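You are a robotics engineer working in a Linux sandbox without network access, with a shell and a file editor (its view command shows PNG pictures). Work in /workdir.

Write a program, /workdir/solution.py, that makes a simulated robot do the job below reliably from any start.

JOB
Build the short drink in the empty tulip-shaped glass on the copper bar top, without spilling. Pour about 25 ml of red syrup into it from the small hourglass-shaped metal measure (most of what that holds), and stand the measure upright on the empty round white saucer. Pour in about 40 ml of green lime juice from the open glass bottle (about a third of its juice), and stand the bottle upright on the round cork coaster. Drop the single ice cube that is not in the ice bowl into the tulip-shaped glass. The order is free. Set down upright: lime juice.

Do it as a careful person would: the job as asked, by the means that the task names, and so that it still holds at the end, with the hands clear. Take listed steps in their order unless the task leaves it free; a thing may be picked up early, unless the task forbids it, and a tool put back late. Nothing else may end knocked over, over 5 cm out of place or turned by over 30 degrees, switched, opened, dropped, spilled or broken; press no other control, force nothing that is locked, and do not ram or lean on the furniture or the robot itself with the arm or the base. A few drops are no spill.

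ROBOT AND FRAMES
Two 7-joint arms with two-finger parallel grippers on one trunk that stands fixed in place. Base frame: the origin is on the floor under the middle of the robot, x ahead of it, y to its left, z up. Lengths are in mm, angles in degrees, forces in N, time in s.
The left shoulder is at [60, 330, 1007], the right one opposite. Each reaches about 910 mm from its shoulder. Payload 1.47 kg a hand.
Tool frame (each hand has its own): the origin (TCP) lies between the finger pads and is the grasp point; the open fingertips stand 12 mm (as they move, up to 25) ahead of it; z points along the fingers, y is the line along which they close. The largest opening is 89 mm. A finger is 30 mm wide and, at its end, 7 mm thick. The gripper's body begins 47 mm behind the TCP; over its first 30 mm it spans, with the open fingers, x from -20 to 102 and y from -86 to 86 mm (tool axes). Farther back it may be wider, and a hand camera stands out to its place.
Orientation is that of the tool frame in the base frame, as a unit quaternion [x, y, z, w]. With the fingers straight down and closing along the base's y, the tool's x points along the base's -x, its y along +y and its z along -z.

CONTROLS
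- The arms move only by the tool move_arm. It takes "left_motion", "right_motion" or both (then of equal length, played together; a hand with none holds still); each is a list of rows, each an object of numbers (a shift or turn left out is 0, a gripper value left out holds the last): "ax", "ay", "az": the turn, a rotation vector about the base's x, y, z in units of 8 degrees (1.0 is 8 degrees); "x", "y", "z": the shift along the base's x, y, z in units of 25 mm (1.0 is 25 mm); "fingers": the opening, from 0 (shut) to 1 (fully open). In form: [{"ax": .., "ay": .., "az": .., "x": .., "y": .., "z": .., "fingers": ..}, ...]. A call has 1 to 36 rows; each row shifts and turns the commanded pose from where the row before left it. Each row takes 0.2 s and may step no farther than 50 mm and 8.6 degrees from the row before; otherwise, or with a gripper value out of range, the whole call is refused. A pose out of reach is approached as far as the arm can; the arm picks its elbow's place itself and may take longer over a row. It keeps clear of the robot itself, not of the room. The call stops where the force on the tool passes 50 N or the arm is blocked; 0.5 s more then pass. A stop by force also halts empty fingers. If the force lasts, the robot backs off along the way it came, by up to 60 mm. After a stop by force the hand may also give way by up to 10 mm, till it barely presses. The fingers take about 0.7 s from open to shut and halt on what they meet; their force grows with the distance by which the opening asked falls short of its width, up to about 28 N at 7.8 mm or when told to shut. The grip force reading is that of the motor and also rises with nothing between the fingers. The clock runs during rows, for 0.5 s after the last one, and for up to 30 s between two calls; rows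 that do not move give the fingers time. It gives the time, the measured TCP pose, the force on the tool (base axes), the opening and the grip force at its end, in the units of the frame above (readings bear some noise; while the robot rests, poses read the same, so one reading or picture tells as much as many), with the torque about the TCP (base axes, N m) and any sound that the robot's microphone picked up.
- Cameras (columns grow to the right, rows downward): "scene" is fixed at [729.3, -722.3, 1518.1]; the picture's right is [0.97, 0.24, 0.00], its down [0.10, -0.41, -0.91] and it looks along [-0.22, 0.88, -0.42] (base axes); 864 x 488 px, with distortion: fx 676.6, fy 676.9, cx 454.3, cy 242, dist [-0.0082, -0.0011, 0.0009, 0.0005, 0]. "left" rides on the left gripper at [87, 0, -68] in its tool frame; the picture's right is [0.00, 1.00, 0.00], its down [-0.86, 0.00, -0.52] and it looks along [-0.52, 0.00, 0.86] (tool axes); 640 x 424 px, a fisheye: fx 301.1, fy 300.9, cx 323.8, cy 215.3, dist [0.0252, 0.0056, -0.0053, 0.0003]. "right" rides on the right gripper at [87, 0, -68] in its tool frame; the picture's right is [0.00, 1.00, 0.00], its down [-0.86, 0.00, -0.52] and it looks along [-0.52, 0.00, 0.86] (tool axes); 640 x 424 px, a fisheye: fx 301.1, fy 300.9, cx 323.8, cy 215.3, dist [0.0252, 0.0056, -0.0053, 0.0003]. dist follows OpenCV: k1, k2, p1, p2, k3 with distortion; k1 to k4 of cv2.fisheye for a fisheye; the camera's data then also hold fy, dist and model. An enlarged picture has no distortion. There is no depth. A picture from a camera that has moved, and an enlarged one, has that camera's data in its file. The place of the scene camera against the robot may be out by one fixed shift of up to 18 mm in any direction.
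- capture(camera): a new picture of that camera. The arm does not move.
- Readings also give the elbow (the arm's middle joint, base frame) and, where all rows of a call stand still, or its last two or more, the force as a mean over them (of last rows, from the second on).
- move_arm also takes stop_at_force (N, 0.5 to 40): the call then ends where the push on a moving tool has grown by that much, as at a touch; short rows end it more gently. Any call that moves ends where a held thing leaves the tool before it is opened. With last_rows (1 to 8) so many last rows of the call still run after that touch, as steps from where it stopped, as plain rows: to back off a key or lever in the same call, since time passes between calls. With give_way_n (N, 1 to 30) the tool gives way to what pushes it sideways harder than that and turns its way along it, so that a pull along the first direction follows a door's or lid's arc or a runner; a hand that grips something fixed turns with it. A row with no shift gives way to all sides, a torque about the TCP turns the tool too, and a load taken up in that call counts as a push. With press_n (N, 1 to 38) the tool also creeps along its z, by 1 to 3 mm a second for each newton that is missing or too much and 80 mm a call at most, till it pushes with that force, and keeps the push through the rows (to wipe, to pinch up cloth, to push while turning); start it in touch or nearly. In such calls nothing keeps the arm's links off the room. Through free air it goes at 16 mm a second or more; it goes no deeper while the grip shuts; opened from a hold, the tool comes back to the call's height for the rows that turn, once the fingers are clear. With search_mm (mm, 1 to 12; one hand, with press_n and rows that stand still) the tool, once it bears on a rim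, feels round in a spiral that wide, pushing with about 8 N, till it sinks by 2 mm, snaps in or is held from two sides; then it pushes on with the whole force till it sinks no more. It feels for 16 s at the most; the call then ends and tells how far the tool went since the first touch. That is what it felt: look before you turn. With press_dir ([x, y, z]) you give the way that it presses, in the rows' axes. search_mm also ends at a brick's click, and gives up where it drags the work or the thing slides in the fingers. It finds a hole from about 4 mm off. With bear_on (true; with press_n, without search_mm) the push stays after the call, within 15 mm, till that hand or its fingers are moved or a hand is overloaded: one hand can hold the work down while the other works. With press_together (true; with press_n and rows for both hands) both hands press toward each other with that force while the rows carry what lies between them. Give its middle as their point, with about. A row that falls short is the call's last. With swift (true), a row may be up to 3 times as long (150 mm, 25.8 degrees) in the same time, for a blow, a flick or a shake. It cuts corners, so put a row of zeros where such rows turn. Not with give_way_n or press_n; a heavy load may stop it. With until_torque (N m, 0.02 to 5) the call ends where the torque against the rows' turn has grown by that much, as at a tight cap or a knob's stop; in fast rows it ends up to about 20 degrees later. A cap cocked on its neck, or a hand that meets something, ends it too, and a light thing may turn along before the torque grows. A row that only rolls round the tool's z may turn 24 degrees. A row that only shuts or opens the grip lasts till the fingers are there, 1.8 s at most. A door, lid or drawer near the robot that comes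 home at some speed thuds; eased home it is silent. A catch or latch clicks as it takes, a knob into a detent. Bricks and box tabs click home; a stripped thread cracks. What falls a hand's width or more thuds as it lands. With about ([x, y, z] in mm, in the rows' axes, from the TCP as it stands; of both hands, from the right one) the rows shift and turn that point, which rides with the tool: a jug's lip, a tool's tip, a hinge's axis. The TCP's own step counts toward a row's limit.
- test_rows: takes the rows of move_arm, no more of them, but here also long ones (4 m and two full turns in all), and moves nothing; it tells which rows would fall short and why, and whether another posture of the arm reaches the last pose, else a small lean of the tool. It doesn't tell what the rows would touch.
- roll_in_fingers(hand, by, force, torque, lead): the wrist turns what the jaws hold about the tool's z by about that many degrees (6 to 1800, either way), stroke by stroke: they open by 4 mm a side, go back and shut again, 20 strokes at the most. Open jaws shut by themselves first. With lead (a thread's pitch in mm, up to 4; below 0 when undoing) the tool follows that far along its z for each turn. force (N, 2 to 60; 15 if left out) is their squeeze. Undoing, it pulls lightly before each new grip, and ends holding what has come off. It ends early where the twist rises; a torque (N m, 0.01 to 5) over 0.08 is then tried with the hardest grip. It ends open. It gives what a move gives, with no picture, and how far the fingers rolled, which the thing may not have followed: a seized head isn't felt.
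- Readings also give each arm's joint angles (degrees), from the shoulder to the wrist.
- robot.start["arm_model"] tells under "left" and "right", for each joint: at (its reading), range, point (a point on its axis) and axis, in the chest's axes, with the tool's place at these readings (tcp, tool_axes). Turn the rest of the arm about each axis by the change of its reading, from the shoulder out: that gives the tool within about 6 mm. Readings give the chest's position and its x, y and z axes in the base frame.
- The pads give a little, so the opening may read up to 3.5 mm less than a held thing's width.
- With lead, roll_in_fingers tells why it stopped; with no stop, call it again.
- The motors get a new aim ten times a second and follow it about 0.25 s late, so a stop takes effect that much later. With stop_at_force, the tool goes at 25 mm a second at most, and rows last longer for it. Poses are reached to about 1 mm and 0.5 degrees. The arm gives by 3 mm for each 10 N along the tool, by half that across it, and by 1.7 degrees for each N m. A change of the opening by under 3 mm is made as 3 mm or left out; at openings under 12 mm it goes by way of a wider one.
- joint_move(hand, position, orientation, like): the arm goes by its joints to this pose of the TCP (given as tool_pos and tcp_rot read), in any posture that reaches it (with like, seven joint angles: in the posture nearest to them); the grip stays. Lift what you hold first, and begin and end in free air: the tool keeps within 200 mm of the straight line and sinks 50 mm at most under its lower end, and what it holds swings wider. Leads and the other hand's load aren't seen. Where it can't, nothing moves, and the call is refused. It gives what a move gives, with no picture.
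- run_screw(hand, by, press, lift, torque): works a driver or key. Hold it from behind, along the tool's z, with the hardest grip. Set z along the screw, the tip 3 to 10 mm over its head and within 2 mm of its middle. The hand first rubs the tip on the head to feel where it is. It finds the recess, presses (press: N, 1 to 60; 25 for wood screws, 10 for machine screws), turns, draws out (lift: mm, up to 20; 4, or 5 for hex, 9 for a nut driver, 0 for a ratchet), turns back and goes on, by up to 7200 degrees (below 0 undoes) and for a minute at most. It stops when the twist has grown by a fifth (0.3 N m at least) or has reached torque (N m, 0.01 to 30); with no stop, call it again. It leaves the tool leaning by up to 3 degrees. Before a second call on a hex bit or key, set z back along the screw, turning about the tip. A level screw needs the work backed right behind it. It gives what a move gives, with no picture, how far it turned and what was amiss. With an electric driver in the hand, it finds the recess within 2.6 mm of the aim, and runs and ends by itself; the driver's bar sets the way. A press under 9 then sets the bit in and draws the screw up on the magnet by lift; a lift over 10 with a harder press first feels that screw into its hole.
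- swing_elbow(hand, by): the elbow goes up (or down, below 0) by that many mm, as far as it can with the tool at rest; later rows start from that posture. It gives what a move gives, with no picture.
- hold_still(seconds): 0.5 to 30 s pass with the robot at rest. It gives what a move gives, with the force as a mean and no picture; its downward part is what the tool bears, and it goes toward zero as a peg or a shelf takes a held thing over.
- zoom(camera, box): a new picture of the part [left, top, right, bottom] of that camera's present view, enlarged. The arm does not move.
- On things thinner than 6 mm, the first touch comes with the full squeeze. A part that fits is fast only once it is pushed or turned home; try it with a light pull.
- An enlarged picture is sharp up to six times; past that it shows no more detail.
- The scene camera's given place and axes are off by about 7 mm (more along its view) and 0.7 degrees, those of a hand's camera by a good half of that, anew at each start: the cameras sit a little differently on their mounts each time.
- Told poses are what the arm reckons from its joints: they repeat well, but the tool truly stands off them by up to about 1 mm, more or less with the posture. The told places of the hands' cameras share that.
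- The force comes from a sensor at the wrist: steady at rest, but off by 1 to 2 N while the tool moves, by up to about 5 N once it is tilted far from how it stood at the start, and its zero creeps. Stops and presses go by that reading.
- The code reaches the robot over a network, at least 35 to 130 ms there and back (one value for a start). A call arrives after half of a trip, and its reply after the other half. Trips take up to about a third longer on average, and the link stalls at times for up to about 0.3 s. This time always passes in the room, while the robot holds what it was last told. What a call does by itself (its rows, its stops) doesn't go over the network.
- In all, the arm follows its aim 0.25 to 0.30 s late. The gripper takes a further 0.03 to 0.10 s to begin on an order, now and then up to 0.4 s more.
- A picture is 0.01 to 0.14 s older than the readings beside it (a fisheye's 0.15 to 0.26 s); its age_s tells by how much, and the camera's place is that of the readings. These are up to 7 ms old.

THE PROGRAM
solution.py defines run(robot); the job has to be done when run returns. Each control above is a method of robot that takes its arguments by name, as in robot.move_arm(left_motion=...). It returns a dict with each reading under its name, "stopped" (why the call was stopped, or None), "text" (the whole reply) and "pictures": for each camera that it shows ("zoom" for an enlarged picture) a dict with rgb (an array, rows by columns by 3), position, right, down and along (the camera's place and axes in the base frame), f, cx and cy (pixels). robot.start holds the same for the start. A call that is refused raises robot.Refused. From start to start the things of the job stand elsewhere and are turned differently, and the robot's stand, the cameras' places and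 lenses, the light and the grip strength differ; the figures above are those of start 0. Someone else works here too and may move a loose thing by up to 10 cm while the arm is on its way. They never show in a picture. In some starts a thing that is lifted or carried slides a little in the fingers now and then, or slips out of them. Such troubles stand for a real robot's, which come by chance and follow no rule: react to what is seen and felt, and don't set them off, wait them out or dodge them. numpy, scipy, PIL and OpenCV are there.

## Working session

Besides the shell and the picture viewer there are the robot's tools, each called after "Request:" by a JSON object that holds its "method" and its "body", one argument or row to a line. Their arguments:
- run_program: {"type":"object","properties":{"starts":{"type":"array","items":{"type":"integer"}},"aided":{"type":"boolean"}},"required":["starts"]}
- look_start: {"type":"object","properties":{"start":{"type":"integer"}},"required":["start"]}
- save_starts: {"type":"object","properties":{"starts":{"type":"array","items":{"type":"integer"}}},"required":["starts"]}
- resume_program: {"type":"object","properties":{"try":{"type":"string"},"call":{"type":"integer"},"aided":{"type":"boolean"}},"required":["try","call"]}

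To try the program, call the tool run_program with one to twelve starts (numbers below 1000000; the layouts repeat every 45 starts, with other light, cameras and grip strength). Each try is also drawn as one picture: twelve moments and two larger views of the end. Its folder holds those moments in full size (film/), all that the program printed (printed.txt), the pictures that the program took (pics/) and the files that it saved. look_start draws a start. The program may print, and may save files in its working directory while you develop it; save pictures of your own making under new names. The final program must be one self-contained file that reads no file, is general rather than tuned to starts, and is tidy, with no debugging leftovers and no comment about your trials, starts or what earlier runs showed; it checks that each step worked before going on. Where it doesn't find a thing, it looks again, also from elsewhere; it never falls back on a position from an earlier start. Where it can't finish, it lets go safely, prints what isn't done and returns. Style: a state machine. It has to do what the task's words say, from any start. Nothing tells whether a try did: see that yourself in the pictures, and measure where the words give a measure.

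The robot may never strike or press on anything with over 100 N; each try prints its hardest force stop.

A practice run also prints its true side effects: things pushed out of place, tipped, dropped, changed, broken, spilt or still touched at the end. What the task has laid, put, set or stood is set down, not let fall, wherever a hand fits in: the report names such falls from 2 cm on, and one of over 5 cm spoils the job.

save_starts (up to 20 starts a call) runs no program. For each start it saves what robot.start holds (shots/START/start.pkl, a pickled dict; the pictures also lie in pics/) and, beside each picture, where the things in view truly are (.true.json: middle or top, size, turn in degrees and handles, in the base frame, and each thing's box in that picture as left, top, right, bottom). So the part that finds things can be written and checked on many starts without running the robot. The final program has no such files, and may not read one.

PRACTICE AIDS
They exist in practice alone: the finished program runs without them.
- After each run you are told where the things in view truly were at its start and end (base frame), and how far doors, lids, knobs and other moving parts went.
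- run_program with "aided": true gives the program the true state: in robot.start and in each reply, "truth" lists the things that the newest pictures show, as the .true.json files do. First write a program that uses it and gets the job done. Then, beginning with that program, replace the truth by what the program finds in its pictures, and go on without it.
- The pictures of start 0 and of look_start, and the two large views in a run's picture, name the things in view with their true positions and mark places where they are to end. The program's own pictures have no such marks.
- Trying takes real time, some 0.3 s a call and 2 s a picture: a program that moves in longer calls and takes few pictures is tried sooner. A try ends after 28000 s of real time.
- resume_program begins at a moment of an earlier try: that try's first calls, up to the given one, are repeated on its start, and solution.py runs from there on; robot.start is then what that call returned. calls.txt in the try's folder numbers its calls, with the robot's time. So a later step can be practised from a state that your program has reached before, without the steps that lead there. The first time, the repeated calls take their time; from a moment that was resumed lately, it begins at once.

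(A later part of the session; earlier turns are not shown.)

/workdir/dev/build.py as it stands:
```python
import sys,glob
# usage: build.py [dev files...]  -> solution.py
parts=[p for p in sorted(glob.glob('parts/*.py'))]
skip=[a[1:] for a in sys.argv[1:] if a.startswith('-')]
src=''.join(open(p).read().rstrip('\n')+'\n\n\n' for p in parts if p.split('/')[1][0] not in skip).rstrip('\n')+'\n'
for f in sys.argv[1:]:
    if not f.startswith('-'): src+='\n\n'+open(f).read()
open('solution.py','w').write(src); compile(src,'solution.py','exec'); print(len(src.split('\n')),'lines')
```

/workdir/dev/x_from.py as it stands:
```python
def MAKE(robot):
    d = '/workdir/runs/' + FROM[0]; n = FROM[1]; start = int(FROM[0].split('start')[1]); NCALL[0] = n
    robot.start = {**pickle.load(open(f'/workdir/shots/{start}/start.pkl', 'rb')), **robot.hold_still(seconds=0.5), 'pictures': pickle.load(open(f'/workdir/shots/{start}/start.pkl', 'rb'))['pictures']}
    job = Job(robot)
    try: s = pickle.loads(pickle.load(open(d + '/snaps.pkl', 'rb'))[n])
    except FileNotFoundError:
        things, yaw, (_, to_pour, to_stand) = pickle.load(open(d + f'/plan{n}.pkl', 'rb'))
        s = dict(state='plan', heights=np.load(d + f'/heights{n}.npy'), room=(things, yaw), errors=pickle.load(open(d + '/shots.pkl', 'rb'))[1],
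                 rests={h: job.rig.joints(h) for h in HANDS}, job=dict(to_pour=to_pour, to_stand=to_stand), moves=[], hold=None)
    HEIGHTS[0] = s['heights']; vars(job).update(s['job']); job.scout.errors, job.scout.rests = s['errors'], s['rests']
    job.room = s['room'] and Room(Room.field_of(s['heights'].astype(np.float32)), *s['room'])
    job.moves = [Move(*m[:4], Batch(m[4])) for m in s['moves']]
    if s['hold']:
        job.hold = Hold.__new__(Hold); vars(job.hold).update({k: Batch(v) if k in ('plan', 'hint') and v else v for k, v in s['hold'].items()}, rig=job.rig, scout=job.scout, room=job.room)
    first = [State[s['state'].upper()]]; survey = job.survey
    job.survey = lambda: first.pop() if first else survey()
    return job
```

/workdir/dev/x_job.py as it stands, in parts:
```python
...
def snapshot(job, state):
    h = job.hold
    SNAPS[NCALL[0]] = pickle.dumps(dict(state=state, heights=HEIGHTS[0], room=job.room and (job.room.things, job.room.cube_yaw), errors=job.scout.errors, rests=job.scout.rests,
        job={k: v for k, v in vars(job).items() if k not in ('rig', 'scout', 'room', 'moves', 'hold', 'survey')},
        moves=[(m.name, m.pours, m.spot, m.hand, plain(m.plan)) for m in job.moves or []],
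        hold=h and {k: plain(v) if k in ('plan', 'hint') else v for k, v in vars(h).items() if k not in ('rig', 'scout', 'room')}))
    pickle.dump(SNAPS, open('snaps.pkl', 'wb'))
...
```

Request:
{"method": "run_program", "body": {
  "starts": [119,120,121,122,123,124,125,126,127,128,129,130],
  "aided": true
}}

```text
start 119: the program crashed; ended at 156 s after 112 calls; force stops 0; side effects: spilled 4 ml or g; jigger is still touched; something was spilt; picture: runs/066_start119/film.png
truly, at the start (base frame, mm): spirit measure middle [382.0, 141.0, 984.0], turned -33.0 degrees; tulip glass middle [457.0, -48.0, 995.0], turned 167.0 degrees; saucer middle [715.0, 280.0, 950.0], turned -123.0 degrees; lime juice bottle middle [518.0, 259.0, 1025.0], turned 41.0 degrees; coaster middle [686.0, 10.0, 943.0], turned -66.0 degrees; ice cube middle [503.0, 103.0, 952.0], turned -158.0 degrees; mint sprig middle [438.0, 390.0, 1106.0], turned 64.0 degrees; long mocktail middle [438.0, 390.0, 1018.0], turned 90.0 degrees; bottle cap middle [406.0, 516.0, 1106.0], turned 100.0 degrees; nozzle cap middle [525.0, -288.0, 1113.0], turned 90.0 degrees; nozzle cap middle [489.0, 486.0, 1113.0], turned 90.0 degrees; juice cup middle [472.0, -182.0, 975.0], turned 90.0 degrees; hibiscus syrup bottle middle [525.0, -288.0, 1021.0], turned 90.0 degrees; glass bottle middle [406.0, 516.0, 1025.0], turned 100.0 degrees; cocktail strainer middle [418.0, -271.0, 947.0], turned 90.0 degrees; tea syrup bottle middle [489.0, 486.0, 1021.0], turned 90.0 degrees
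truly, at the end (base frame, mm): spirit measure middle [381.0, 139.0, 1003.0], turned -34.0 degrees; tulip glass middle [457.0, -48.0, 995.0], turned 167.0 degrees; saucer middle [715.0, 280.0, 950.0], turned -123.0 degrees; lime juice bottle middle [518.0, 259.0, 1025.0], turned 41.0 degrees; coaster middle [686.0, 10.0, 943.0], turned -66.0 degrees; ice cube middle [503.0, 103.0, 952.0], turned -158.0 degrees; long mocktail middle [438.0, 390.0, 1018.0], turned 90.0 degrees; mint sprig middle [438.0, 390.0, 1106.0], turned 64.0 degrees; juice cup middle [472.0, -182.0, 975.0], turned 90.0 degrees; tea carafe middle [460.0, -660.0, 1065.0], turned 90.0 degrees; steel straw middle [435.0, -780.0, 1043.0], turned 108.0 degrees; steel straw middle [440.0, -788.0, 1043.0], turned -38.0 degrees; steel straw middle [415.0, -810.0, 1044.0], turned -144.0 degrees; tea syrup bottle middle [489.0, 486.0, 1021.0], turned 90.0 degrees; nozzle cap middle [489.0, 486.0, 1113.0], turned 90.0 degrees; glass bottle middle [406.0, 516.0, 1025.0], turned 100.0 degrees
Traceback (most recent call last):
  File "solution.py", line 2072, in run
    job.run(); log('END', job.to_pour, job.to_stand); EXTRA(job)
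    ~~~~~~~^^
  File "solution.py", line 1770, in run
    state = getattr(self, state.name.lower())()
  File "solution.py", line 1971, in <lambda>
    new = lambda *a, **k: f(old, *a, **k)
                          ~^^^^^^^^^^^^^^
  File "solution.py", line 2064, in _
    snapshot(self, name); STATE[0] = name; h = self.hold; log(name.upper(), *((h.name, h.hand, 'width %.1f' % self.rig.opening(h.hand)) if h else ()))
    ~~~~~~~~^^^^^^^^^^^^
  File "solution.py", line 2056, in snapshot
    SNAPS[NCALL[0]] = pickle.dumps(dict(state=state, heights=HEIGHTS[0], room=job.room and (job.room.things, job.room.cube_yaw), errors=job.scout.errors, rests=job.scout.rests,
                      ~~~~~~~~~~~~^^^^^^^^^^^^^^^^^^^^^^^^^^^^^^^^^^^^^^^^^^^^^^^^^^^^^^^^^^^^^^^^^^^^^^^^^^^^^^^^^^^^^^^^^^^^^^^^^^^^^^^^^^^^^^^^^^^^^^^^^^^^^^^^^^^^^^^^^^^^^^
_pickle.PicklingError: Can't pickle <class '<run_path>.Pace'>: import of module '<run_path>' failed

start 120: the program crashed; ended at 146 s after 104 calls; force stops 0; side effects: jigger is still touched; picture: runs/066_start120/film.png
truly, at the start (base frame, mm): spirit measure middle [426.0, 130.0, 984.0], turned -171.0 degrees; tulip glass middle [526.0, 117.0, 995.0], turned -86.0 degrees; saucer middle [720.0, 226.0, 950.0], turned -99.0 degrees; lime juice bottle middle [469.0, 219.0, 1025.0], turned -14.0 degrees; coaster middle [867.0, -33.0, 943.0], turned -70.0 degrees; ice cube middle [415.0, -105.0, 952.0], turned -44.0 degrees; mint sprig middle [438.0, 390.0, 1106.0], turned 64.0 degrees; long mocktail middle [438.0, 390.0, 1018.0], turned 90.0 degrees; nozzle cap middle [525.0, -288.0, 1113.0], turned 90.0 degrees; juice cup middle [472.0, -182.0, 975.0], turned 90.0 degrees; bottle cap middle [406.0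, 516.0, 1106.0], turned 100.0 degrees; nozzle cap middle [489.0, 486.0, 1113.0], turned 90.0 degrees; hibiscus syrup bottle middle [525.0, -288.0, 1021.0], turned 90.0 degrees; cocktail strainer middle [418.0, -271.0, 947.0], turned 90.0 degrees; tin lid middle [666.0, -156.0, 1085.0], turned 118.0 degrees; tea syrup bottle middle [489.0, 486.0, 1021.0], turned 90.0 degrees
truly, at the end (base frame, mm): spirit measure middle [427.0, 130.0, 1009.0], turned -172.0 degrees; tulip glass middle [526.0, 117.0, 995.0], turned -86.0 degrees; saucer middle [720.0, 226.0, 950.0], turned -99.0 degrees; lime juice bottle middle [469.0, 219.0, 1025.0], turned -14.0 degrees; coaster middle [867.0, -33.0, 943.0], turned -70.0 degrees; ice cube middle [415.0, -105.0, 952.0], turned -44.0 degrees; long mocktail middle [438.0, 390.0, 1018.0], turned 90.0 degrees; mint sprig middle [438.0, 390.0, 1106.0], turned 64.0 degrees; juice cup middle [472.0, -182.0, 975.0], turned 90.0 degrees; tea carafe middle [460.0, -660.0, 1065.0], turned 90.0 degrees; steel straw middle [435.0, -780.0, 1043.0], turned 108.0 degrees; steel straw middle [440.0, -788.0, 1043.0], turned -38.0 degrees; tea syrup bottle middle [489.0, 486.0, 1021.0], turned 90.0 degrees; steel straw middle [414.0, -810.0, 1044.0], turned -144.0 degrees; tea tin middle [666.0, -156.0, 1015.0], turned 118.0 degrees; tin lid middle [666.0, -156.0, 1085.0], turned 118.0 degrees
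Traceback (most recent call last):
  File "solution.py", line 2072, in run
    job.run(); log('END', job.to_pour, job.to_stand); EXTRA(job)
    ~~~~~~~^^
  File "solution.py", line 1770, in run
    state = getattr(self, state.name.lower())()
  File "solution.py", line 1971, in <lambda>
    new = lambda *a, **k: f(old, *a, **k)
                          ~^^^^^^^^^^^^^^
  File "solution.py", line 2064, in _
    snapshot(self, name); STATE[0] = name; h = self.hold; log(name.upper(), *((h.name, h.hand, 'width %.1f' % self.rig.opening(h.hand)) if h else ()))
    ~~~~~~~~^^^^^^^^^^^^
  File "solution.py", line 2056, in snapshot
    SNAPS[NCALL[0]] = pickle.dumps(dict(state=state, heights=HEIGHTS[0], room=job.room and (job.room.things, job.room.cube_yaw), errors=job.scout.errors, rests=job.scout.rests,
                      ~~~~~~~~~~~~^^^^^^^^^^^^^^^^^^^^^^^^^^^^^^^^^^^^^^^^^^^^^^^^^^^^^^^^^^^^^^^^^^^^^^^^^^^^^^^^^^^^^^^^^^^^^^^^^^^^^^^^^^^^^^^^^^^^^^^^^^^^^^^^^^^^^^^^^^^^^^
_pickle.PicklingError: Can't pickle <class '<run_path>.Pace'>: import of module '<run_path>' failed

start 121: the program crashed; ended at 156 s after 108 calls; force stops 0; side effects: jigger is still touched; picture: runs/066_start121/film.png
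truly, at the start (base frame, mm): spirit measure middle [629.0, -224.0, 984.0], turned 23.0 degrees; tulip glass middle [554.0, -391.0, 995.0], turned 120.0 degrees; saucer middle [806.0, -113.0, 950.0], turned 144.0 degrees; lime juice bottle middle [565.0, -73.0, 1025.0], turned 159.0 degrees; coaster middle [860.0, -366.0, 943.0], turned 127.0 degrees; ice cube middle [582.0, -150.0, 952.0], turned -73.0 degrees; mint sprig middle [438.0, -10.0, 1106.0], turned 64.0 degrees; bottle cap middle [406.0, 116.0, 1106.0], turned 100.0 degrees; nozzle cap middle [489.0, 86.0, 1113.0], turned 90.0 degrees; glass bottle middle [406.0, 116.0, 1025.0], turned 100.0 degrees; long mocktail middle [438.0, -10.0, 1018.0], turned 90.0 degrees; tea syrup bottle middle [489.0, 86.0, 1021.0], turned 90.0 degrees; tin lid middle [627.0, 85.0, 1085.0], turned 59.0 degrees; tea tin middle [627.0, 85.0, 1015.0], turned 59.0 degrees; lime middle [495.0, 241.0, 968.0], turned 93.0 degrees; garnish plate middle [531.0, 243.0, 951.0], turned 92.0 degrees
truly, at the end (base frame, mm): spirit measure middle [629.0, -224.0, 1009.0], turned 23.0 degrees; tulip glass middle [554.0, -391.0, 995.0], turned 120.0 degrees; saucer middle [806.0, -113.0, 950.0], turned 144.0 degrees; lime juice bottle middle [565.0, -73.0, 1025.0], turned 159.0 degrees; coaster middle [860.0, -366.0, 943.0], turned 127.0 degrees; ice cube middle [582.0, -150.0, 952.0], turned -73.0 degrees; long mocktail middle [438.0, -10.0, 1018.0], turned 90.0 degrees; mint sprig middle [438.0, -10.0, 1106.0], turned 64.0 degrees; tea tin middle [627.0, 85.0, 1015.0], turned 59.0 degrees; tin lid middle [627.0, 85.0, 1085.0], turned 59.0 degrees; tea tin middle [666.0, -556.0, 1015.0], turned 118.0 degrees; tea syrup bottle middle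 [489.0, 86.0, 1021.0], turned 90.0 degrees; tin lid middle [666.0, -556.0, 1085.0], turned 118.0 degrees; nozzle cap middle [489.0, 86.0, 1113.0], turned 90.0 degrees; juice cup middle [472.0, -582.0, 975.0], turned 90.0 degrees; bottle cap middle [850.0, -550.0, 946.0], turned 90.0 degrees
Traceback (most recent call last):
  File "solution.py", line 2072, in run
    job.run(); log('END', job.to_pour, job.to_stand); EXTRA(job)
    ~~~~~~~^^
  File "solution.py", line 1770, in run
    state = getattr(self, state.name.lower())()
  File "solution.py", line 1971, in <lambda>
    new = lambda *a, **k: f(old, *a, **k)
                          ~^^^^^^^^^^^^^^
  File "solution.py", line 2064, in _
    snapshot(self, name); STATE[0] = name; h = self.hold; log(name.upper(), *((h.name, h.hand, 'width %.1f' % self.rig.opening(h.hand)) if h else ()))
    ~~~~~~~~^^^^^^^^^^^^
  File "solution.py", line 2056, in snapshot
    SNAPS[NCALL[0]] = pickle.dumps(dict(state=state, heights=HEIGHTS[0], room=job.room and (job.room.things, job.room.cube_yaw), errors=job.scout.errors, rests=job.scout.rests,
                      ~~~~~~~~~~~~^^^^^^^^^^^^^^^^^^^^^^^^^^^^^^^^^^^^^^^^^^^^^^^^^^^^^^^^^^^^^^^^^^^^^^^^^^^^^^^^^^^^^^^^^^^^^^^^^^^^^^^^^^^^^^^^^^^^^^^^^^^^^^^^^^^^^^^^^^^^^^
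_pickle.PicklingError: Can't pickle <class '<run_path>.Pace'>: import of module '<run_path>' failed

start 122: the program did not end by itself; ended at 94 s after 89 calls; force stops 0; side effects: none; picture: runs/066_start122/film.png
truly, at the start (base frame, mm): spirit measure middle [661.0, 313.0, 984.0], turned -64.0 degrees; tulip glass middle [774.0, -52.0, 995.0], turned -37.0 degrees; saucer middle [947.0, 213.0, 950.0], turned 145.0 degrees; lime juice bottle middle [614.0, 119.0, 1025.0], turned 139.0 degrees; coaster middle [736.0, 84.0, 943.0], turned -77.0 degrees; ice cube middle [536.0, 224.0, 952.0], turned -15.0 degrees; bottle cap middle [556.0, 466.0, 1106.0], turned 100.0 degrees; glass bottle middle [556.0, 466.0, 1025.0], turned 100.0 degrees; mint sprig middle [588.0, 340.0, 1106.0], turned 64.0 degrees; nozzle cap middle [639.0, 436.0, 1113.0], turned 90.0 degrees
truly, at the end (base frame, mm): spirit measure middle [661.0, 313.0, 984.0], turned -64.0 degrees; tulip glass middle [774.0, -52.0, 995.0], turned -37.0 degrees; saucer middle [947.0, 213.0, 950.0], turned 145.0 degrees; lime juice bottle middle [614.0, 119.0, 1025.0], turned 139.0 degrees; coaster middle [736.0, 84.0, 943.0], turned -77.0 degrees; ice cube middle [536.0, 224.0, 952.0], turned -15.0 degrees; bottle cap middle [556.0, 466.0, 1106.0], turned 100.0 degrees; tea carafe middle [610.0, -710.0, 1065.0], turned 90.0 degrees; nozzle cap middle [639.0, 436.0, 1113.0], turned 90.0 degrees; steel straw middle [585.0, -830.0, 1043.0], turned 108.0 degrees; shaker top middle [600.0, -585.0, 1004.0], turned 90.0 degrees; steel straw middle [590.0, -837.0, 1043.0], turned -38.0 degrees; steel straw middle [565.0, -860.0, 1044.0], turned -144.0 degrees; glass bottle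 middle [556.0, 466.0, 1025.0], turned 100.0 degrees; mint sprig middle [588.0, 340.0, 1106.0], turned 64.0 degrees; straw pot middle [575.0, -845.0, 1002.0], turned 90.0 degrees

start 123: the program crashed; ended at 142 s after 101 calls; force stops 0; side effects: none; picture: runs/066_start123/film.png
truly, at the start (base frame, mm): spirit measure middle [687.0, 257.0, 984.0], turned 101.0 degrees; tulip glass middle [385.0, -42.0, 995.0], turned -4.0 degrees; saucer middle [832.0, 344.0, 950.0], turned 74.0 degrees; lime juice bottle middle [603.0, 130.0, 1025.0], turned 91.0 degrees; coaster middle [643.0, 16.0, 943.0], turned 80.0 degrees; ice cube middle [484.0, 141.0, 952.0], turned -93.0 degrees; bottle cap middle [406.0, 516.0, 1106.0], turned 100.0 degrees; nozzle cap middle [489.0, 486.0, 1113.0], turned 90.0 degrees; mint sprig middle [438.0, 390.0, 1106.0], turned 64.0 degrees; glass bottle middle [406.0, 516.0, 1025.0], turned 100.0 degrees; juice cup middle [472.0, -182.0, 975.0], turned 90.0 degrees; nozzle cap middle [525.0, -288.0, 1113.0], turned 90.0 degrees; tea syrup bottle middle [489.0, 486.0, 1021.0], turned 90.0 degrees; long mocktail middle [438.0, 390.0, 1018.0], turned 90.0 degrees; tin lid middle [666.0, -156.0, 1085.0], turned 118.0 degrees; hibiscus syrup bottle middle [525.0, -288.0, 1021.0], turned 90.0 degrees
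truly, at the end (base frame, mm): spirit measure middle [687.0, 257.0, 984.0], turned 101.0 degrees; tulip glass middle [385.0, -42.0, 995.0], turned -4.0 degrees; saucer middle [832.0, 344.0, 950.0], turned 74.0 degrees; lime juice bottle middle [603.0, 130.0, 1025.0], turned 91.0 degrees; coaster middle [643.0, 16.0, 943.0], turned 80.0 degrees; ice cube middle [484.0, 141.0, 952.0], turned -93.0 degrees; tin lid middle [627.0, 485.0, 1085.0], turned 59.0 degrees; tea tin middle [627.0, 485.0, 1015.0], turned 59.0 degrees; long mocktail middle [438.0, 390.0, 1018.0], turned 90.0 degrees; nozzle cap middle [489.0, 486.0, 1113.0], turned 90.0 degrees; tea syrup bottle middle [489.0, 486.0, 1021.0], turned 90.0 degrees; tea carafe middle [460.0, -660.0, 1065.0], turned 90.0 degrees; steel straw middle [435.0, -780.0, 1043.0], turned 108.0 degrees; steel straw middle [440.0, -788.0, 1043.0], turned -38.0 degrees; glass bottle middle [406.0, 516.0, 1025.0], turned 100.0 degrees; steel straw middle [414.0, -810.0, 1044.0], turned -144.0 degrees
Setback in state TAKE: no free way in to the measure.
Traceback (most recent call last):
  File "solution.py", line 2072, in run
    job.run(); log('END', job.to_pour, job.to_stand); EXTRA(job)
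    ~~~~~~~^^
  File "solution.py", line 1770, in run
    state = getattr(self, state.name.lower())()
  File "solution.py", line 1971, in <lambda>
    new = lambda *a, **k: f(old, *a, **k)
                          ~^^^^^^^^^^^^^^
  File "solution.py", line 2064, in _
    snapshot(self, name); STATE[0] = name; h = self.hold; log(name.upper(), *((h.name, h.hand, 'width %.1f' % self.rig.opening(h.hand)) if h else ()))
    ~~~~~~~~^^^^^^^^^^^^
  File "solution.py", line 2056, in snapshot
    SNAPS[NCALL[0]] = pickle.dumps(dict(state=state, heights=HEIGHTS[0], room=job.room and (job.room.things, job.room.cube_yaw), errors=job.scout.errors, rests=job.scout.rests,
                      ~~~~~~~~~~~~^^^^^^^^^^^^^^^^^^^^^^^^^^^^^^^^^^^^^^^^^^^^^^^^^^^^^^^^^^^^^^^^^^^^^^^^^^^^^^^^^^^^^^^^^^^^^^^^^^^^^^^^^^^^^^^^^^^^^^^^^^^^^^^^^^^^^^^^^^^^^^
_pickle.PicklingError: Can't pickle <class '<run_path>.Pace'>: import of module '<run_path>' failed

start 124: the program crashed; ended at 152 s after 110 calls; force stops 0; side effects: ice is still touched; picture: runs/066_start124/film.png
truly, at the start (base frame, mm): spirit measure middle [548.0, 80.0, 984.0], turned 125.0 degrees; tulip glass middle [550.0, -255.0, 995.0], turned 100.0 degrees; saucer middle [864.0, 78.0, 950.0], turned -146.0 degrees; lime juice bottle middle [678.0, 56.0, 1025.0], turned -160.0 degrees; coaster middle [808.0, -156.0, 943.0], turned 105.0 degrees; ice cube middle [580.0, -91.0, 952.0], turned -163.0 degrees; mint sprig middle [538.0, 190.0, 1106.0], turned 64.0 degrees; bottle cap middle [506.0, 316.0, 1106.0], turned 100.0 degrees; long mocktail middle [538.0, 190.0, 1018.0], turned 90.0 degrees; nozzle cap middle [589.0, 286.0, 1113.0], turned 90.0 degrees; glass bottle middle [506.0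, 316.0, 1025.0], turned 100.0 degrees; juice cup middle [572.0, -382.0, 975.0], turned 90.0 degrees; tea syrup bottle middle [589.0, 286.0, 1021.0], turned 90.0 degrees; nozzle cap middle [625.0, -488.0, 1113.0], turned 90.0 degrees
truly, at the end (base frame, mm): spirit measure middle [548.0, 80.0, 984.0], turned 125.0 degrees; tulip glass middle [550.0, -255.0, 995.0], turned 100.0 degrees; saucer middle [864.0, 78.0, 950.0], turned -146.0 degrees; lime juice bottle middle [678.0, 56.0, 1025.0], turned -160.0 degrees; coaster middle [808.0, -156.0, 943.0], turned 105.0 degrees; ice cube middle [579.0, -92.0, 977.0], turned -163.0 degrees; long mocktail middle [538.0, 190.0, 1018.0], turned 90.0 degrees; juice cup middle [572.0, -382.0, 975.0], turned 90.0 degrees; mint sprig middle [538.0, 190.0, 1106.0], turned 64.0 degrees; tea tin middle [766.0, -356.0, 1015.0], turned 118.0 degrees; nozzle cap middle [625.0, -488.0, 1113.0], turned 90.0 degrees; tin lid middle [766.0, -356.0, 1085.0], turned 118.0 degrees; shaker top middle [550.0, -735.0, 1004.0], turned 90.0 degrees; shaker tin middle [615.0, -620.0, 1027.0], turned 90.0 degrees; tea syrup bottle middle [589.0, 286.0, 1021.0], turned 90.0 degrees; nozzle cap middle [589.0, 286.0, 1113.0], turned 90.0 degrees
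Traceback (most recent call last):
  File "solution.py", line 2072, in run
    job.run(); log('END', job.to_pour, job.to_stand); EXTRA(job)
    ~~~~~~~^^
  File "solution.py", line 1770, in run
    state = getattr(self, state.name.lower())()
  File "solution.py", line 1971, in <lambda>
    new = lambda *a, **k: f(old, *a, **k)
                          ~^^^^^^^^^^^^^^
  File "solution.py", line 2064, in _
    snapshot(self, name); STATE[0] = name; h = self.hold; log(name.upper(), *((h.name, h.hand, 'width %.1f' % self.rig.opening(h.hand)) if h else ()))
    ~~~~~~~~^^^^^^^^^^^^
  File "solution.py", line 2056, in snapshot
    SNAPS[NCALL[0]] = pickle.dumps(dict(state=state, heights=HEIGHTS[0], room=job.room and (job.room.things, job.room.cube_yaw), errors=job.scout.errors, rests=job.scout.rests,
                      ~~~~~~~~~~~~^^^^^^^^^^^^^^^^^^^^^^^^^^^^^^^^^^^^^^^^^^^^^^^^^^^^^^^^^^^^^^^^^^^^^^^^^^^^^^^^^^^^^^^^^^^^^^^^^^^^^^^^^^^^^^^^^^^^^^^^^^^^^^^^^^^^^^^^^^^^^^
_pickle.PicklingError: Can't pickle <class '<run_path>.Pace'>: import of module '<run_path>' failed

start 125: the program crashed; ended at 151 s after 108 calls; force stops 0; side effects: jigger is still touched; picture: runs/066_start125/film.png
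truly, at the start (base frame, mm): spirit measure middle [662.0, 215.0, 984.0], turned -162.0 degrees; tulip glass middle [727.0, -77.0, 995.0], turned 109.0 degrees; saucer middle [952.0, 175.0, 950.0], turned -24.0 degrees; lime juice bottle middle [539.0, 109.0, 1025.0], turned 174.0 degrees; coaster middle [692.0, 68.0, 943.0], turned 160.0 degrees; ice cube middle [571.0, -138.0, 952.0], turned -118.0 degrees; mint sprig middle [588.0, 340.0, 1106.0], turned 64.0 degrees; bottle cap middle [556.0, 466.0, 1106.0], turned 100.0 degrees; long mocktail middle [588.0, 340.0, 1018.0], turned 90.0 degrees; nozzle cap middle [639.0, 436.0, 1113.0], turned 90.0 degrees; glass bottle middle [556.0, 466.0, 1025.0], turned 100.0 degrees
truly, at the end (base frame, mm): spirit measure middle [662.0, 215.0, 1008.0], turned -162.0 degrees; tulip glass middle [727.0, -77.0, 995.0], turned 109.0 degrees; saucer middle [952.0, 175.0, 950.0], turned -24.0 degrees; lime juice bottle middle [539.0, 109.0, 1025.0], turned 174.0 degrees; coaster middle [692.0, 68.0, 943.0], turned 160.0 degrees; ice cube middle [571.0, -138.0, 952.0], turned -118.0 degrees; long mocktail middle [588.0, 340.0, 1018.0], turned 90.0 degrees; mint sprig middle [588.0, 340.0, 1106.0], turned 64.0 degrees; tea syrup bottle middle [639.0, 436.0, 1021.0], turned 90.0 degrees; nozzle cap middle [639.0, 436.0, 1113.0], turned 90.0 degrees; tea tin middle [777.0, 435.0, 1015.0], turned 59.0 degrees; tin lid middle [777.0, 435.0, 1085.0], turned 59.0 degrees; glass bottle middle [556.0, 466.0, 1025.0], turned 100.0 degrees; bottle cap middle [556.0, 466.0, 1106.0], turned 100.0 degrees; ginger slice middle [733.0, 565.0, 947.0], turned 33.0 degrees; lime middle [645.0, 591.0, 968.0], turned 93.0 degrees
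Traceback (most recent call last):
  File "solution.py", line 2072, in run
    job.run(); log('END', job.to_pour, job.to_stand); EXTRA(job)
    ~~~~~~~^^
  File "solution.py", line 1770, in run
    state = getattr(self, state.name.lower())()
  File "solution.py", line 1971, in <lambda>
    new = lambda *a, **k: f(old, *a, **k)
                          ~^^^^^^^^^^^^^^
  File "solution.py", line 2064, in _
    snapshot(self, name); STATE[0] = name; h = self.hold; log(name.upper(), *((h.name, h.hand, 'width %.1f' % self.rig.opening(h.hand)) if h else ()))
    ~~~~~~~~^^^^^^^^^^^^
  File "solution.py", line 2056, in snapshot
    SNAPS[NCALL[0]] = pickle.dumps(dict(state=state, heights=HEIGHTS[0], room=job.room and (job.room.things, job.room.cube_yaw), errors=job.scout.errors, rests=job.scout.rests,
                      ~~~~~~~~~~~~^^^^^^^^^^^^^^^^^^^^^^^^^^^^^^^^^^^^^^^^^^^^^^^^^^^^^^^^^^^^^^^^^^^^^^^^^^^^^^^^^^^^^^^^^^^^^^^^^^^^^^^^^^^^^^^^^^^^^^^^^^^^^^^^^^^^^^^^^^^^^^
_pickle.PicklingError: Can't pickle <class '<run_path>.Pace'>: import of module '<run_path>' failed

start 126: the program crashed; ended at 157 s after 104 calls; force stops 0; side effects: jigger is still touched; picture: runs/066_start126/film.png
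truly, at the start (base frame, mm): spirit measure middle [581.0, 326.0, 984.0], turned 64.0 degrees; tulip glass middle [539.0, 1.0, 995.0], turned 3.0 degrees; saucer middle [808.0, 184.0, 950.0], turned -3.0 degrees; lime juice bottle middle [429.0, 68.0, 1025.0], turned -30.0 degrees; coaster middle [562.0, 189.0, 943.0], turned -90.0 degrees; ice cube middle [482.0, -65.0, 952.0], turned 155.0 degrees; bottle cap middle [406.0, 516.0, 1106.0], turned 100.0 degrees; nozzle cap middle [489.0, 486.0, 1113.0], turned 90.0 degrees; mint sprig middle [438.0, 390.0, 1106.0], turned 64.0 degrees; glass bottle middle [406.0, 516.0, 1025.0], turned 100.0 degrees; nozzle cap middle [525.0, -288.0, 1113.0], turned 90.0 degrees; juice cup middle [472.0, -182.0, 975.0], turned 90.0 degrees; tea syrup bottle middle [489.0, 486.0, 1021.0], turned 90.0 degrees; long mocktail middle [438.0, 390.0, 1018.0], turned 90.0 degrees; hibiscus syrup bottle middle [525.0, -288.0, 1021.0], turned 90.0 degrees; tin lid middle [666.0, -156.0, 1085.0], turned 118.0 degrees
truly, at the end (base frame, mm): spirit measure middle [581.0, 327.0, 1008.0], turned 64.0 degrees; tulip glass middle [539.0, 1.0, 995.0], turned 3.0 degrees; saucer middle [808.0, 184.0, 950.0], turned -3.0 degrees; lime juice bottle middle [429.0, 68.0, 1025.0], turned -30.0 degrees; coaster middle [562.0, 189.0, 943.0], turned -90.0 degrees; ice cube middle [482.0, -65.0, 952.0], turned 155.0 degrees; long mocktail middle [438.0, 390.0, 1018.0], turned 90.0 degrees; tea tin middle [627.0, 485.0, 1015.0], turned 59.0 degrees; mint sprig middle [438.0, 390.0, 1106.0], turned 64.0 degrees; tea syrup bottle middle [489.0, 486.0, 1021.0], turned 90.0 degrees; tin lid middle [627.0, 485.0, 1085.0], turned 59.0 degrees; nozzle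 cap middle [489.0, 486.0, 1113.0], turned 90.0 degrees; glass bottle middle [406.0, 516.0, 1025.0], turned 100.0 degrees; bottle cap middle [406.0, 516.0, 1106.0], turned 100.0 degrees; ginger slice middle [583.0, 614.0, 947.0], turned 33.0 degrees; garnish plate middle [531.0, 642.0, 951.0], turned 91.0 degrees
Traceback (most recent call last):
  File "solution.py", line 2072, in run
    job.run(); log('END', job.to_pour, job.to_stand); EXTRA(job)
    ~~~~~~~^^
  File "solution.py", line 1770, in run
    state = getattr(self, state.name.lower())()
  File "solution.py", line 1971, in <lambda>
    new = lambda *a, **k: f(old, *a, **k)
                          ~^^^^^^^^^^^^^^
  File "solution.py", line 2064, in _
    snapshot(self, name); STATE[0] = name; h = self.hold; log(name.upper(), *((h.name, h.hand, 'width %.1f' % self.rig.opening(h.hand)) if h else ()))
    ~~~~~~~~^^^^^^^^^^^^
  File "solution.py", line 2056, in snapshot
    SNAPS[NCALL[0]] = pickle.dumps(dict(state=state, heights=HEIGHTS[0], room=job.room and (job.room.things, job.room.cube_yaw), errors=job.scout.errors, rests=job.scout.rests,
                      ~~~~~~~~~~~~^^^^^^^^^^^^^^^^^^^^^^^^^^^^^^^^^^^^^^^^^^^^^^^^^^^^^^^^^^^^^^^^^^^^^^^^^^^^^^^^^^^^^^^^^^^^^^^^^^^^^^^^^^^^^^^^^^^^^^^^^^^^^^^^^^^^^^^^^^^^^^
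_pickle.PicklingError: Can't pickle <class '<run_path>.Pace'>: import of module '<run_path>' failed

start 127: the program crashed; ended at 153 s after 105 calls; force stops 0; side effects: jigger is still touched; picture: runs/066_start127/film.png
truly, at the start (base frame, mm): spirit measure middle [707.0, 145.0, 984.0], turned -150.0 degrees; tulip glass middle [474.0, -16.0, 995.0], turned 141.0 degrees; saucer middle [727.0, 335.0, 950.0], turned -162.0 degrees; lime juice bottle middle [459.0, 205.0, 1025.0], turned -147.0 degrees; coaster middle [600.0, 83.0, 943.0], turned 74.0 degrees; ice cube middle [422.0, 314.0, 952.0], turned -73.0 degrees; nozzle cap middle [525.0, -238.0, 1113.0], turned 90.0 degrees; juice cup middle [472.0, -132.0, 975.0], turned 90.0 degrees; mint sprig middle [438.0, 440.0, 1106.0], turned 64.0 degrees; hibiscus syrup bottle middle [525.0, -238.0, 1021.0], turned 90.0 degrees; cocktail strainer middle [418.0, -221.0, 947.0], turned 90.0 degrees; tin lid middle [666.0, -106.0, 1085.0], turned 118.0 degrees; long mocktail middle [438.0, 440.0, 1018.0], turned 90.0 degrees; shaker tin middle [515.0, -370.0, 1027.0], turned 90.0 degrees; tea tin middle [666.0, -106.0, 1015.0], turned 118.0 degrees
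truly, at the end (base frame, mm): spirit measure middle [707.0, 144.0, 1009.0], turned -150.0 degrees; tulip glass middle [474.0, -16.0, 995.0], turned 141.0 degrees; saucer middle [727.0, 335.0, 950.0], turned -162.0 degrees; lime juice bottle middle [459.0, 205.0, 1025.0], turned -147.0 degrees; coaster middle [600.0, 83.0, 943.0], turned 74.0 degrees; ice cube middle [422.0, 314.0, 952.0], turned -73.0 degrees; tea tin middle [666.0, -106.0, 1015.0], turned 118.0 degrees; tin lid middle [666.0, -106.0, 1085.0], turned 118.0 degrees; bottle cap middle [850.0, -100.0, 946.0], turned 90.0 degrees; steel straw middle [435.0, -730.0, 1043.0], turned 108.0 degrees; steel straw middle [440.0, -738.0, 1043.0], turned -38.0 degrees; tea carafe middle [460.0, -610.0, 1065.0], turned 90.0 degrees; steel straw middle [415.0, -760.0, 1044.0], turned -144.0 degrees; juice cup middle [472.0, -132.0, 975.0], turned 90.0 degrees; straw pot middle [425.0, -745.0, 1002.0], turned 90.0 degrees; highball glass middle [630.0, -585.0, 1018.0], turned 90.0 degrees
Traceback (most recent call last):
  File "solution.py", line 2072, in run
    job.run(); log('END', job.to_pour, job.to_stand); EXTRA(job)
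    ~~~~~~~^^
  File "solution.py", line 1770, in run
    state = getattr(self, state.name.lower())()
  File "solution.py", line 1971, in <lambda>
    new = lambda *a, **k: f(old, *a, **k)
                          ~^^^^^^^^^^^^^^
  File "solution.py", line 2064, in _
    snapshot(self, name); STATE[0] = name; h = self.hold; log(name.upper(), *((h.name, h.hand, 'width %.1f' % self.rig.opening(h.hand)) if h else ()))
    ~~~~~~~~^^^^^^^^^^^^
  File "solution.py", line 2056, in snapshot
    SNAPS[NCALL[0]] = pickle.dumps(dict(state=state, heights=HEIGHTS[0], room=job.room and (job.room.things, job.room.cube_yaw), errors=job.scout.errors, rests=job.scout.rests,
                      ~~~~~~~~~~~~^^^^^^^^^^^^^^^^^^^^^^^^^^^^^^^^^^^^^^^^^^^^^^^^^^^^^^^^^^^^^^^^^^^^^^^^^^^^^^^^^^^^^^^^^^^^^^^^^^^^^^^^^^^^^^^^^^^^^^^^^^^^^^^^^^^^^^^^^^^^^^
_pickle.PicklingError: Can't pickle <class '<run_path>.Pace'>: import of module '<run_path>' failed

start 128: the program crashed; ended at 153 s after 107 calls; force stops 0; side effects: jigger is still touched; picture: runs/066_start128/film.png
truly, at the start (base frame, mm): spirit measure middle [500.0, 312.0, 984.0], turned 105.0 degrees; tulip glass middle [554.0, 26.0, 995.0], turned -125.0 degrees; saucer middle [857.0, 338.0, 950.0], turned -103.0 degrees; lime juice bottle middle [435.0, 83.0, 1025.0], turned 103.0 degrees; coaster middle [862.0, 80.0, 943.0], turned -158.0 degrees; ice cube middle [531.0, 227.0, 952.0], turned -24.0 degrees; mint sprig middle [438.0, 390.0, 1106.0], turned 64.0 degrees; bottle cap middle [406.0, 516.0, 1106.0], turned 100.0 degrees; long mocktail middle [438.0, 390.0, 1018.0], turned 90.0 degrees; nozzle cap middle [489.0, 486.0, 1113.0], turned 90.0 degrees; nozzle cap middle [525.0,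 -288.0, 1113.0], turned 90.0 degrees; juice cup middle [472.0, -182.0, 975.0], turned 90.0 degrees; glass bottle middle [406.0, 516.0, 1025.0], turned 100.0 degrees; tea syrup bottle middle [489.0, 486.0, 1021.0], turned 90.0 degrees; hibiscus syrup bottle middle [525.0, -288.0, 1021.0], turned 90.0 degrees; tin lid middle [666.0, -156.0, 1085.0], turned 118.0 degrees
truly, at the end (base frame, mm): spirit measure middle [501.0, 311.0, 1009.0], turned 104.0 degrees; tulip glass middle [554.0, 26.0, 995.0], turned -125.0 degrees; saucer middle [857.0, 338.0, 950.0], turned -103.0 degrees; lime juice bottle middle [435.0, 83.0, 1025.0], turned 103.0 degrees; coaster middle [862.0, 80.0, 943.0], turned -158.0 degrees; ice cube middle [531.0, 227.0, 952.0], turned -24.0 degrees; long mocktail middle [438.0, 390.0, 1018.0], turned 90.0 degrees; mint sprig middle [438.0, 390.0, 1106.0], turned 64.0 degrees; tea syrup bottle middle [489.0, 486.0, 1021.0], turned 90.0 degrees; nozzle cap middle [489.0, 486.0, 1113.0], turned 90.0 degrees; tea tin middle [627.0, 485.0, 1015.0], turned 59.0 degrees; glass bottle middle [406.0, 516.0, 1025.0], turned 100.0 degrees; tin lid middle [627.0, 485.0, 1085.0], turned 59.0 degrees; bottle cap middle [406.0, 516.0, 1106.0], turned 100.0 degrees; ginger slice middle [583.0, 615.0, 947.0], turned 33.0 degrees; lime middle [495.0, 641.0, 968.0], turned 93.0 degrees
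Traceback (most recent call last):
  File "solution.py", line 2072, in run
    job.run(); log('END', job.to_pour, job.to_stand); EXTRA(job)
    ~~~~~~~^^
  File "solution.py", line 1770, in run
    state = getattr(self, state.name.lower())()
  File "solution.py", line 1971, in <lambda>
    new = lambda *a, **k: f(old, *a, **k)
                          ~^^^^^^^^^^^^^^
  File "solution.py", line 2064, in _
    snapshot(self, name); STATE[0] = name; h = self.hold; log(name.upper(), *((h.name, h.hand, 'width %.1f' % self.rig.opening(h.hand)) if h else ()))
    ~~~~~~~~^^^^^^^^^^^^
  File "solution.py", line 2056, in snapshot
    SNAPS[NCALL[0]] = pickle.dumps(dict(state=state, heights=HEIGHTS[0], room=job.room and (job.room.things, job.room.cube_yaw), errors=job.scout.errors, rests=job.scout.rests,
                      ~~~~~~~~~~~~^^^^^^^^^^^^^^^^^^^^^^^^^^^^^^^^^^^^^^^^^^^^^^^^^^^^^^^^^^^^^^^^^^^^^^^^^^^^^^^^^^^^^^^^^^^^^^^^^^^^^^^^^^^^^^^^^^^^^^^^^^^^^^^^^^^^^^^^^^^^^^
_pickle.PicklingError: Can't pickle <class '<run_path>.Pace'>: import of module '<run_path>' failed

start 129: the program crashed; ended at 157 s after 108 calls; force stops 0; side effects: jigger is still touched; picture: runs/066_start129/film.png
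truly, at the start (base frame, mm): spirit measure middle [562.0, 125.0, 984.0], turned 19.0 degrees; tulip glass middle [465.0, -8.0, 995.0], turned -21.0 degrees; saucer middle [830.0, 259.0, 950.0], turned 77.0 degrees; lime juice bottle middle [483.0, 264.0, 1025.0], turned 107.0 degrees; coaster middle [810.0, 2.0, 943.0], turned -104.0 degrees; ice cube middle [424.0, 127.0, 952.0], turned -11.0 degrees; mint sprig middle [438.0, 390.0, 1106.0], turned 64.0 degrees; nozzle cap middle [525.0, -288.0, 1113.0], turned 90.0 degrees; long mocktail middle [438.0, 390.0, 1018.0], turned 90.0 degrees; juice cup middle [472.0, -182.0, 975.0], turned 90.0 degrees; bottle cap middle [406.0, 516.0, 1106.0], turned 100.0 degrees; nozzle cap middle [489.0, 486.0, 1113.0], turned 90.0 degrees; hibiscus syrup bottle middle [525.0, -288.0, 1021.0], turned 90.0 degrees; cocktail strainer middle [418.0, -271.0, 947.0], turned 90.0 degrees; tin lid middle [666.0, -156.0, 1085.0], turned 118.0 degrees; tea syrup bottle middle [489.0, 486.0, 1021.0], turned 90.0 degrees
truly, at the end (base frame, mm): spirit measure middle [562.0, 123.0, 1007.0], turned 19.0 degrees; tulip glass middle [465.0, -8.0, 995.0], turned -21.0 degrees; saucer middle [830.0, 259.0, 950.0], turned 77.0 degrees; lime juice bottle middle [483.0, 264.0, 1025.0], turned 107.0 degrees; coaster middle [810.0, 2.0, 943.0], turned -104.0 degrees; ice cube middle [424.0, 127.0, 952.0], turned -11.0 degrees; long mocktail middle [438.0, 390.0, 1018.0], turned 90.0 degrees; tea tin middle [666.0, -156.0, 1015.0], turned 118.0 degrees; mint sprig middle [438.0, 390.0, 1106.0], turned 64.0 degrees; tin lid middle [666.0, -156.0, 1085.0], turned 118.0 degrees; juice cup middle [472.0, -182.0, 975.0], turned 90.0 degrees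; tea carafe middle [460.0, -660.0, 1065.0], turned 90.0 degrees; steel straw middle [435.0, -780.0, 1043.0], turned 108.0 degrees; steel straw middle [440.0, -788.0, 1043.0], turned -38.0 degrees; tea syrup bottle middle [489.0, 486.0, 1021.0], turned 90.0 degrees; tea tin middle [627.0, 485.0, 1015.0], turned 59.0 degrees
Traceback (most recent call last):
  File "solution.py", line 2072, in run
    job.run(); log('END', job.to_pour, job.to_stand); EXTRA(job)
    ~~~~~~~^^
  File "solution.py", line 1770, in run
    state = getattr(self, state.name.lower())()
  File "solution.py", line 1971, in <lambda>
    new = lambda *a, **k: f(old, *a, **k)
                          ~^^^^^^^^^^^^^^
  File "solution.py", line 2064, in _
    snapshot(self, name); STATE[0] = name; h = self.hold; log(name.upper(), *((h.name, h.hand, 'width %.1f' % self.rig.opening(h.hand)) if h else ()))
    ~~~~~~~~^^^^^^^^^^^^
  File "solution.py", line 2056, in snapshot
    SNAPS[NCALL[0]] = pickle.dumps(dict(state=state, heights=HEIGHTS[0], room=job.room and (job.room.things, job.room.cube_yaw), errors=job.scout.errors, rests=job.scout.rests,
                      ~~~~~~~~~~~~^^^^^^^^^^^^^^^^^^^^^^^^^^^^^^^^^^^^^^^^^^^^^^^^^^^^^^^^^^^^^^^^^^^^^^^^^^^^^^^^^^^^^^^^^^^^^^^^^^^^^^^^^^^^^^^^^^^^^^^^^^^^^^^^^^^^^^^^^^^^^^
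_pickle.PicklingError: Can't pickle <class '<run_path>.Pace'>: import of module '<run_path>' failed

start 130: the program crashed; ended at 151 s after 105 calls; force stops 0; side effects: jigger is still touched; picture: runs/066_start130/film.png
truly, at the start (base frame, mm): spirit measure middle [752.0, 43.0, 984.0], turned 30.0 degrees; tulip glass middle [555.0, 39.0, 995.0], turned -111.0 degrees; saucer middle [922.0, 270.0, 950.0], turned -116.0 degrees; lime juice bottle middle [409.0, -4.0, 1025.0], turned 107.0 degrees; coaster middle [684.0, 199.0, 943.0], turned -8.0 degrees; ice cube middle [528.0, -52.0, 952.0], turned 31.0 degrees; mint sprig middle [438.0, 390.0, 1106.0], turned 64.0 degrees; nozzle cap middle [525.0, -288.0, 1113.0], turned 90.0 degrees; juice cup middle [472.0, -182.0, 975.0], turned 90.0 degrees; hibiscus syrup bottle middle [525.0, -288.0, 1021.0], turned 90.0 degrees; long mocktail middle [438.0, 390.0, 1018.0], turned 90.0 degrees; cocktail strainer middle [418.0, -271.0, 947.0], turned 90.0 degrees; tin lid middle [666.0, -156.0, 1085.0], turned 118.0 degrees; bottle cap middle [406.0, 516.0, 1106.0], turned 100.0 degrees; nozzle cap middle [489.0, 486.0, 1113.0], turned 90.0 degrees
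truly, at the end (base frame, mm): spirit measure middle [752.0, 42.0, 1009.0], turned 30.0 degrees; tulip glass middle [555.0, 39.0, 995.0], turned -111.0 degrees; saucer middle [922.0, 270.0, 950.0], turned -116.0 degrees; lime juice bottle middle [409.0, -4.0, 1025.0], turned 107.0 degrees; coaster middle [684.0, 199.0, 943.0], turned -8.0 degrees; ice cube middle [528.0, -52.0, 952.0], turned 31.0 degrees; tea tin middle [666.0, -156.0, 1015.0], turned 118.0 degrees; bottle cap middle [850.0, -150.0, 946.0], turned 90.0 degrees; tin lid middle [666.0, -156.0, 1085.0], turned 118.0 degrees; tea carafe middle [460.0, -660.0, 1065.0], turned 90.0 degrees; steel straw middle [435.0, -780.0, 1043.0], turned 108.0 degrees; steel straw middle [440.0, -788.0, 1043.0], turned -38.0 degrees; juice cup middle [472.0, -182.0, 975.0], turned 90.0 degrees; steel straw middle [415.0, -810.0, 1044.0], turned -144.0 degrees; shaker top middle [450.0, -535.0, 1004.0], turned 90.0 degrees; highball glass middle [630.0, -635.0, 1018.0], turned 90.0 degrees
Traceback (most recent call last):
  File "solution.py", line 2072, in run
    job.run(); log('END', job.to_pour, job.to_stand); EXTRA(job)
    ~~~~~~~^^
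  File "solution.py", line 1770, in run
    state = getattr(self, state.name.lower())()
  File "solution.py", line 1971, in <lambda>
    new = lambda *a, **k: f(old, *a, **k)
                          ~^^^^^^^^^^^^^^
  File "solution.py", line 2064, in _
    snapshot(self, name); STATE[0] = name; h = self.hold; log(name.upper(), *((h.name, h.hand, 'width %.1f' % self.rig.opening(h.hand)) if h else ()))
    ~~~~~~~~^^^^^^^^^^^^
  File "solution.py", line 2056, in snapshot
    SNAPS[NCALL[0]] = pickle.dumps(dict(state=state, heights=HEIGHTS[0], room=job.room and (job.room.things, job.room.cube_yaw), errors=job.scout.errors, rests=job.scout.rests,
                      ~~~~~~~~~~~~^^^^^^^^^^^^^^^^^^^^^^^^^^^^^^^^^^^^^^^^^^^^^^^^^^^^^^^^^^^^^^^^^^^^^^^^^^^^^^^^^^^^^^^^^^^^^^^^^^^^^^^^^^^^^^^^^^^^^^^^^^^^^^^^^^^^^^^^^^^^^^
_pickle.PicklingError: Can't pickle <class '<run_path>.Pace'>: import of module '<run_path>' failed
```

```bash
cd /workdir; python3 dev/build.py; sed -i "s/if k not in ('rig', 'scout', 'room')}))/if k not in ('rig', 'scout', 'room', 'pace')}))/" dev/x_job.py; sed -i "s/rig=job.rig, scout=job.scout, room=job.room)/rig=job.rig, scout=job.scout, room=job.room, pace=BRIMFUL if s['hold']['name'] == 'measure' in job.to_pour else STEADY)/" dev/x_from.py; ls runs/066_start122; tail -5 runs/066_start122/log.txt | cut -c1-200; tail -3 runs/066_start122/calls.txt; cat runs/066_start122/printed.txt | tail -3; dmesg 2>/dev/null | tail -3; for s in 119 120 121 123 125 126 127 128 129 130; do echo "== $s"; grep -h "plan \|in hand\|confirm" runs/066_start$s/log.txt | cut -c1-170; done; free -m
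```

```text
1952 lines
calls.txt
film
film.png
heights89.npy
log.txt
pics
plan89.pkl
printed.txt
snaps.pkl
solution.py
 194 #89 t94.2    find measure [660.5 312.6 940. ] err [-0.5 -0.4]
 202 #89 t94.2    find bottle [614.2 118.3 940. ] err [ 0.2 -0.7]
 211 #89 t94.2    find cube [536.1 223.4 940. ] err [ 0.1 -0.6]
 410 #89 t94.2 PLAN
 428 #89 t94.2    plan 
87 93.1 s joint_move
88 94.2 s hold_still
89 94.2 s capture
== 119
 536 #97 t101.3    plan mLP>S w27 p32 c4.9 | bLP>S w71 p11 c6.6 | cL>S w26 p51 c3.8
 558 #107 t144.9    confirm measure match 0.37 off [-0.7 -0.1] err [-2.   0.5]
 576 #112 t155.6    in hand lifted tilt 14 middle off [-6.5  1.   0.8] w 28.0 F 28
== 120
 539 #94 t97.8    plan mLP>S w27 p26 c5.5 | bRP>S w71 p14 c6.5 | cL>S w26 p58 c3.8
 557 #99 t135.9    confirm measure match 0.47 off [ 2.3 -1.3] err [ 1.2 -3.1]
 573 #104 t146.3    in hand lifted tilt 0 middle off [ 0.9 -0.5  1.3] w 28.3 F 27
== 121
 491 #95 t104.4    plan mRP>S w27 p25 c6.4 | bRP>S w71 p24 c8.0 | cR>S w26 p54 c4.0
 513 #103 t145.4    confirm measure match 0.54 off [-1.  -0.6] err [-2.3 -0.2]
 523 #108 t156.2    in hand lifted tilt 0 middle off [0.3 0.2 1.1] w 28.4 F 25
== 123
 509 #92 t100.3    plan mLP>S w27 p22 c9.7 | bRP>S w71 p15 c6.7 | cL>S w26 p53 c3.7
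 531 #101 t141.9    confirm measure match 0.40 off [0.6 0.3] err [ 0.5 -2. ]
== 125
 586 #98 t103.0    plan mRP>[708 233] w27 p27 c6.8 | bLP>S w71 p10 c5.5 | cR>S w26 p52 c3.9 | mL>[558   3] w27 p28 c1.5 | mL>S w27 p28 c11.1
 602 #103 t139.3    confirm measure match 0.29 off [ 0.8 -1.5] err [-0.  -1.3]
 615 #108 t150.5    in hand lifted tilt 0 middle off [ 0.2 -0.1  0.3] w 27.6 F 27
== 126
 518 #93 t106.6    plan mLP>S w27 p28 c5.1 | bLP>S w71 p10 c5.5 | cR>S w26 p48 c4.6
 536 #99 t145.5    confirm measure match 0.37 off [0.6 0.3] err [-0.5  0.1]
 552 #104 t156.6    in hand lifted tilt 0 middle off [ 0.3 -0.4  1.2] w 28.0 F 22
== 127
 512 #94 t104.4    plan mLP>S w27 p31 c6.6 | bLP>S w71 p17 c6.7 | cR>S w26 p50 c3.7
 531 #100 t141.8    confirm measure match 0.45 off [ 0.8 -0.3] err [-0.2 -1.7]
 548 #105 t153.2    in hand lifted tilt 0 middle off [ 0.6 -0.5  1.2] w 29.2 F 27
== 128
 546 #96 t104.0    plan mLP>S w27 p31 c5.6 | bLP>S w71 p17 c6.3 | cR>S w26 p53 c3.4
 564 #102 t142.3    confirm measure match 0.33 off [ 1.  -0.3] err [ 0.9 -1.1]
 580 #107 t152.9    in hand lifted tilt 0 middle off [ 1.   0.1 -0.1] w 28.0 F 24
== 129
 520 #95 t105.0    plan mLP>S w27 p32 c6.5 | bLP>S w71 p17 c6.1 | cR>S w26 p49 c3.6
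 541 #103 t146.1    confirm measure match 0.37 off [0.  0.8] err [-0.6 -1.4]
 557 #108 t157.0    in hand lifted tilt 1 middle off [-0.3  0.3  1. ] w 28.1 F 24
== 130
 532 #95 t102.8    plan mLP>S w27 p28 c5.3 | bLP>S w71 p10 c6.2 | cR>S w26 p79 c4.6
 550 #100 t139.9    confirm measure match 0.41 off [-0.1 -0. ] err [-1.6  0.5]
 566 #105 t150.6    in hand lifted tilt 0 middle off [ 1.  -0.8  1.8] w 28.5 F 27
               total        used        free      shared  buff/cache   available
Mem:            3984         368        3341          13         501        3615
Swap:              0           0           0
```

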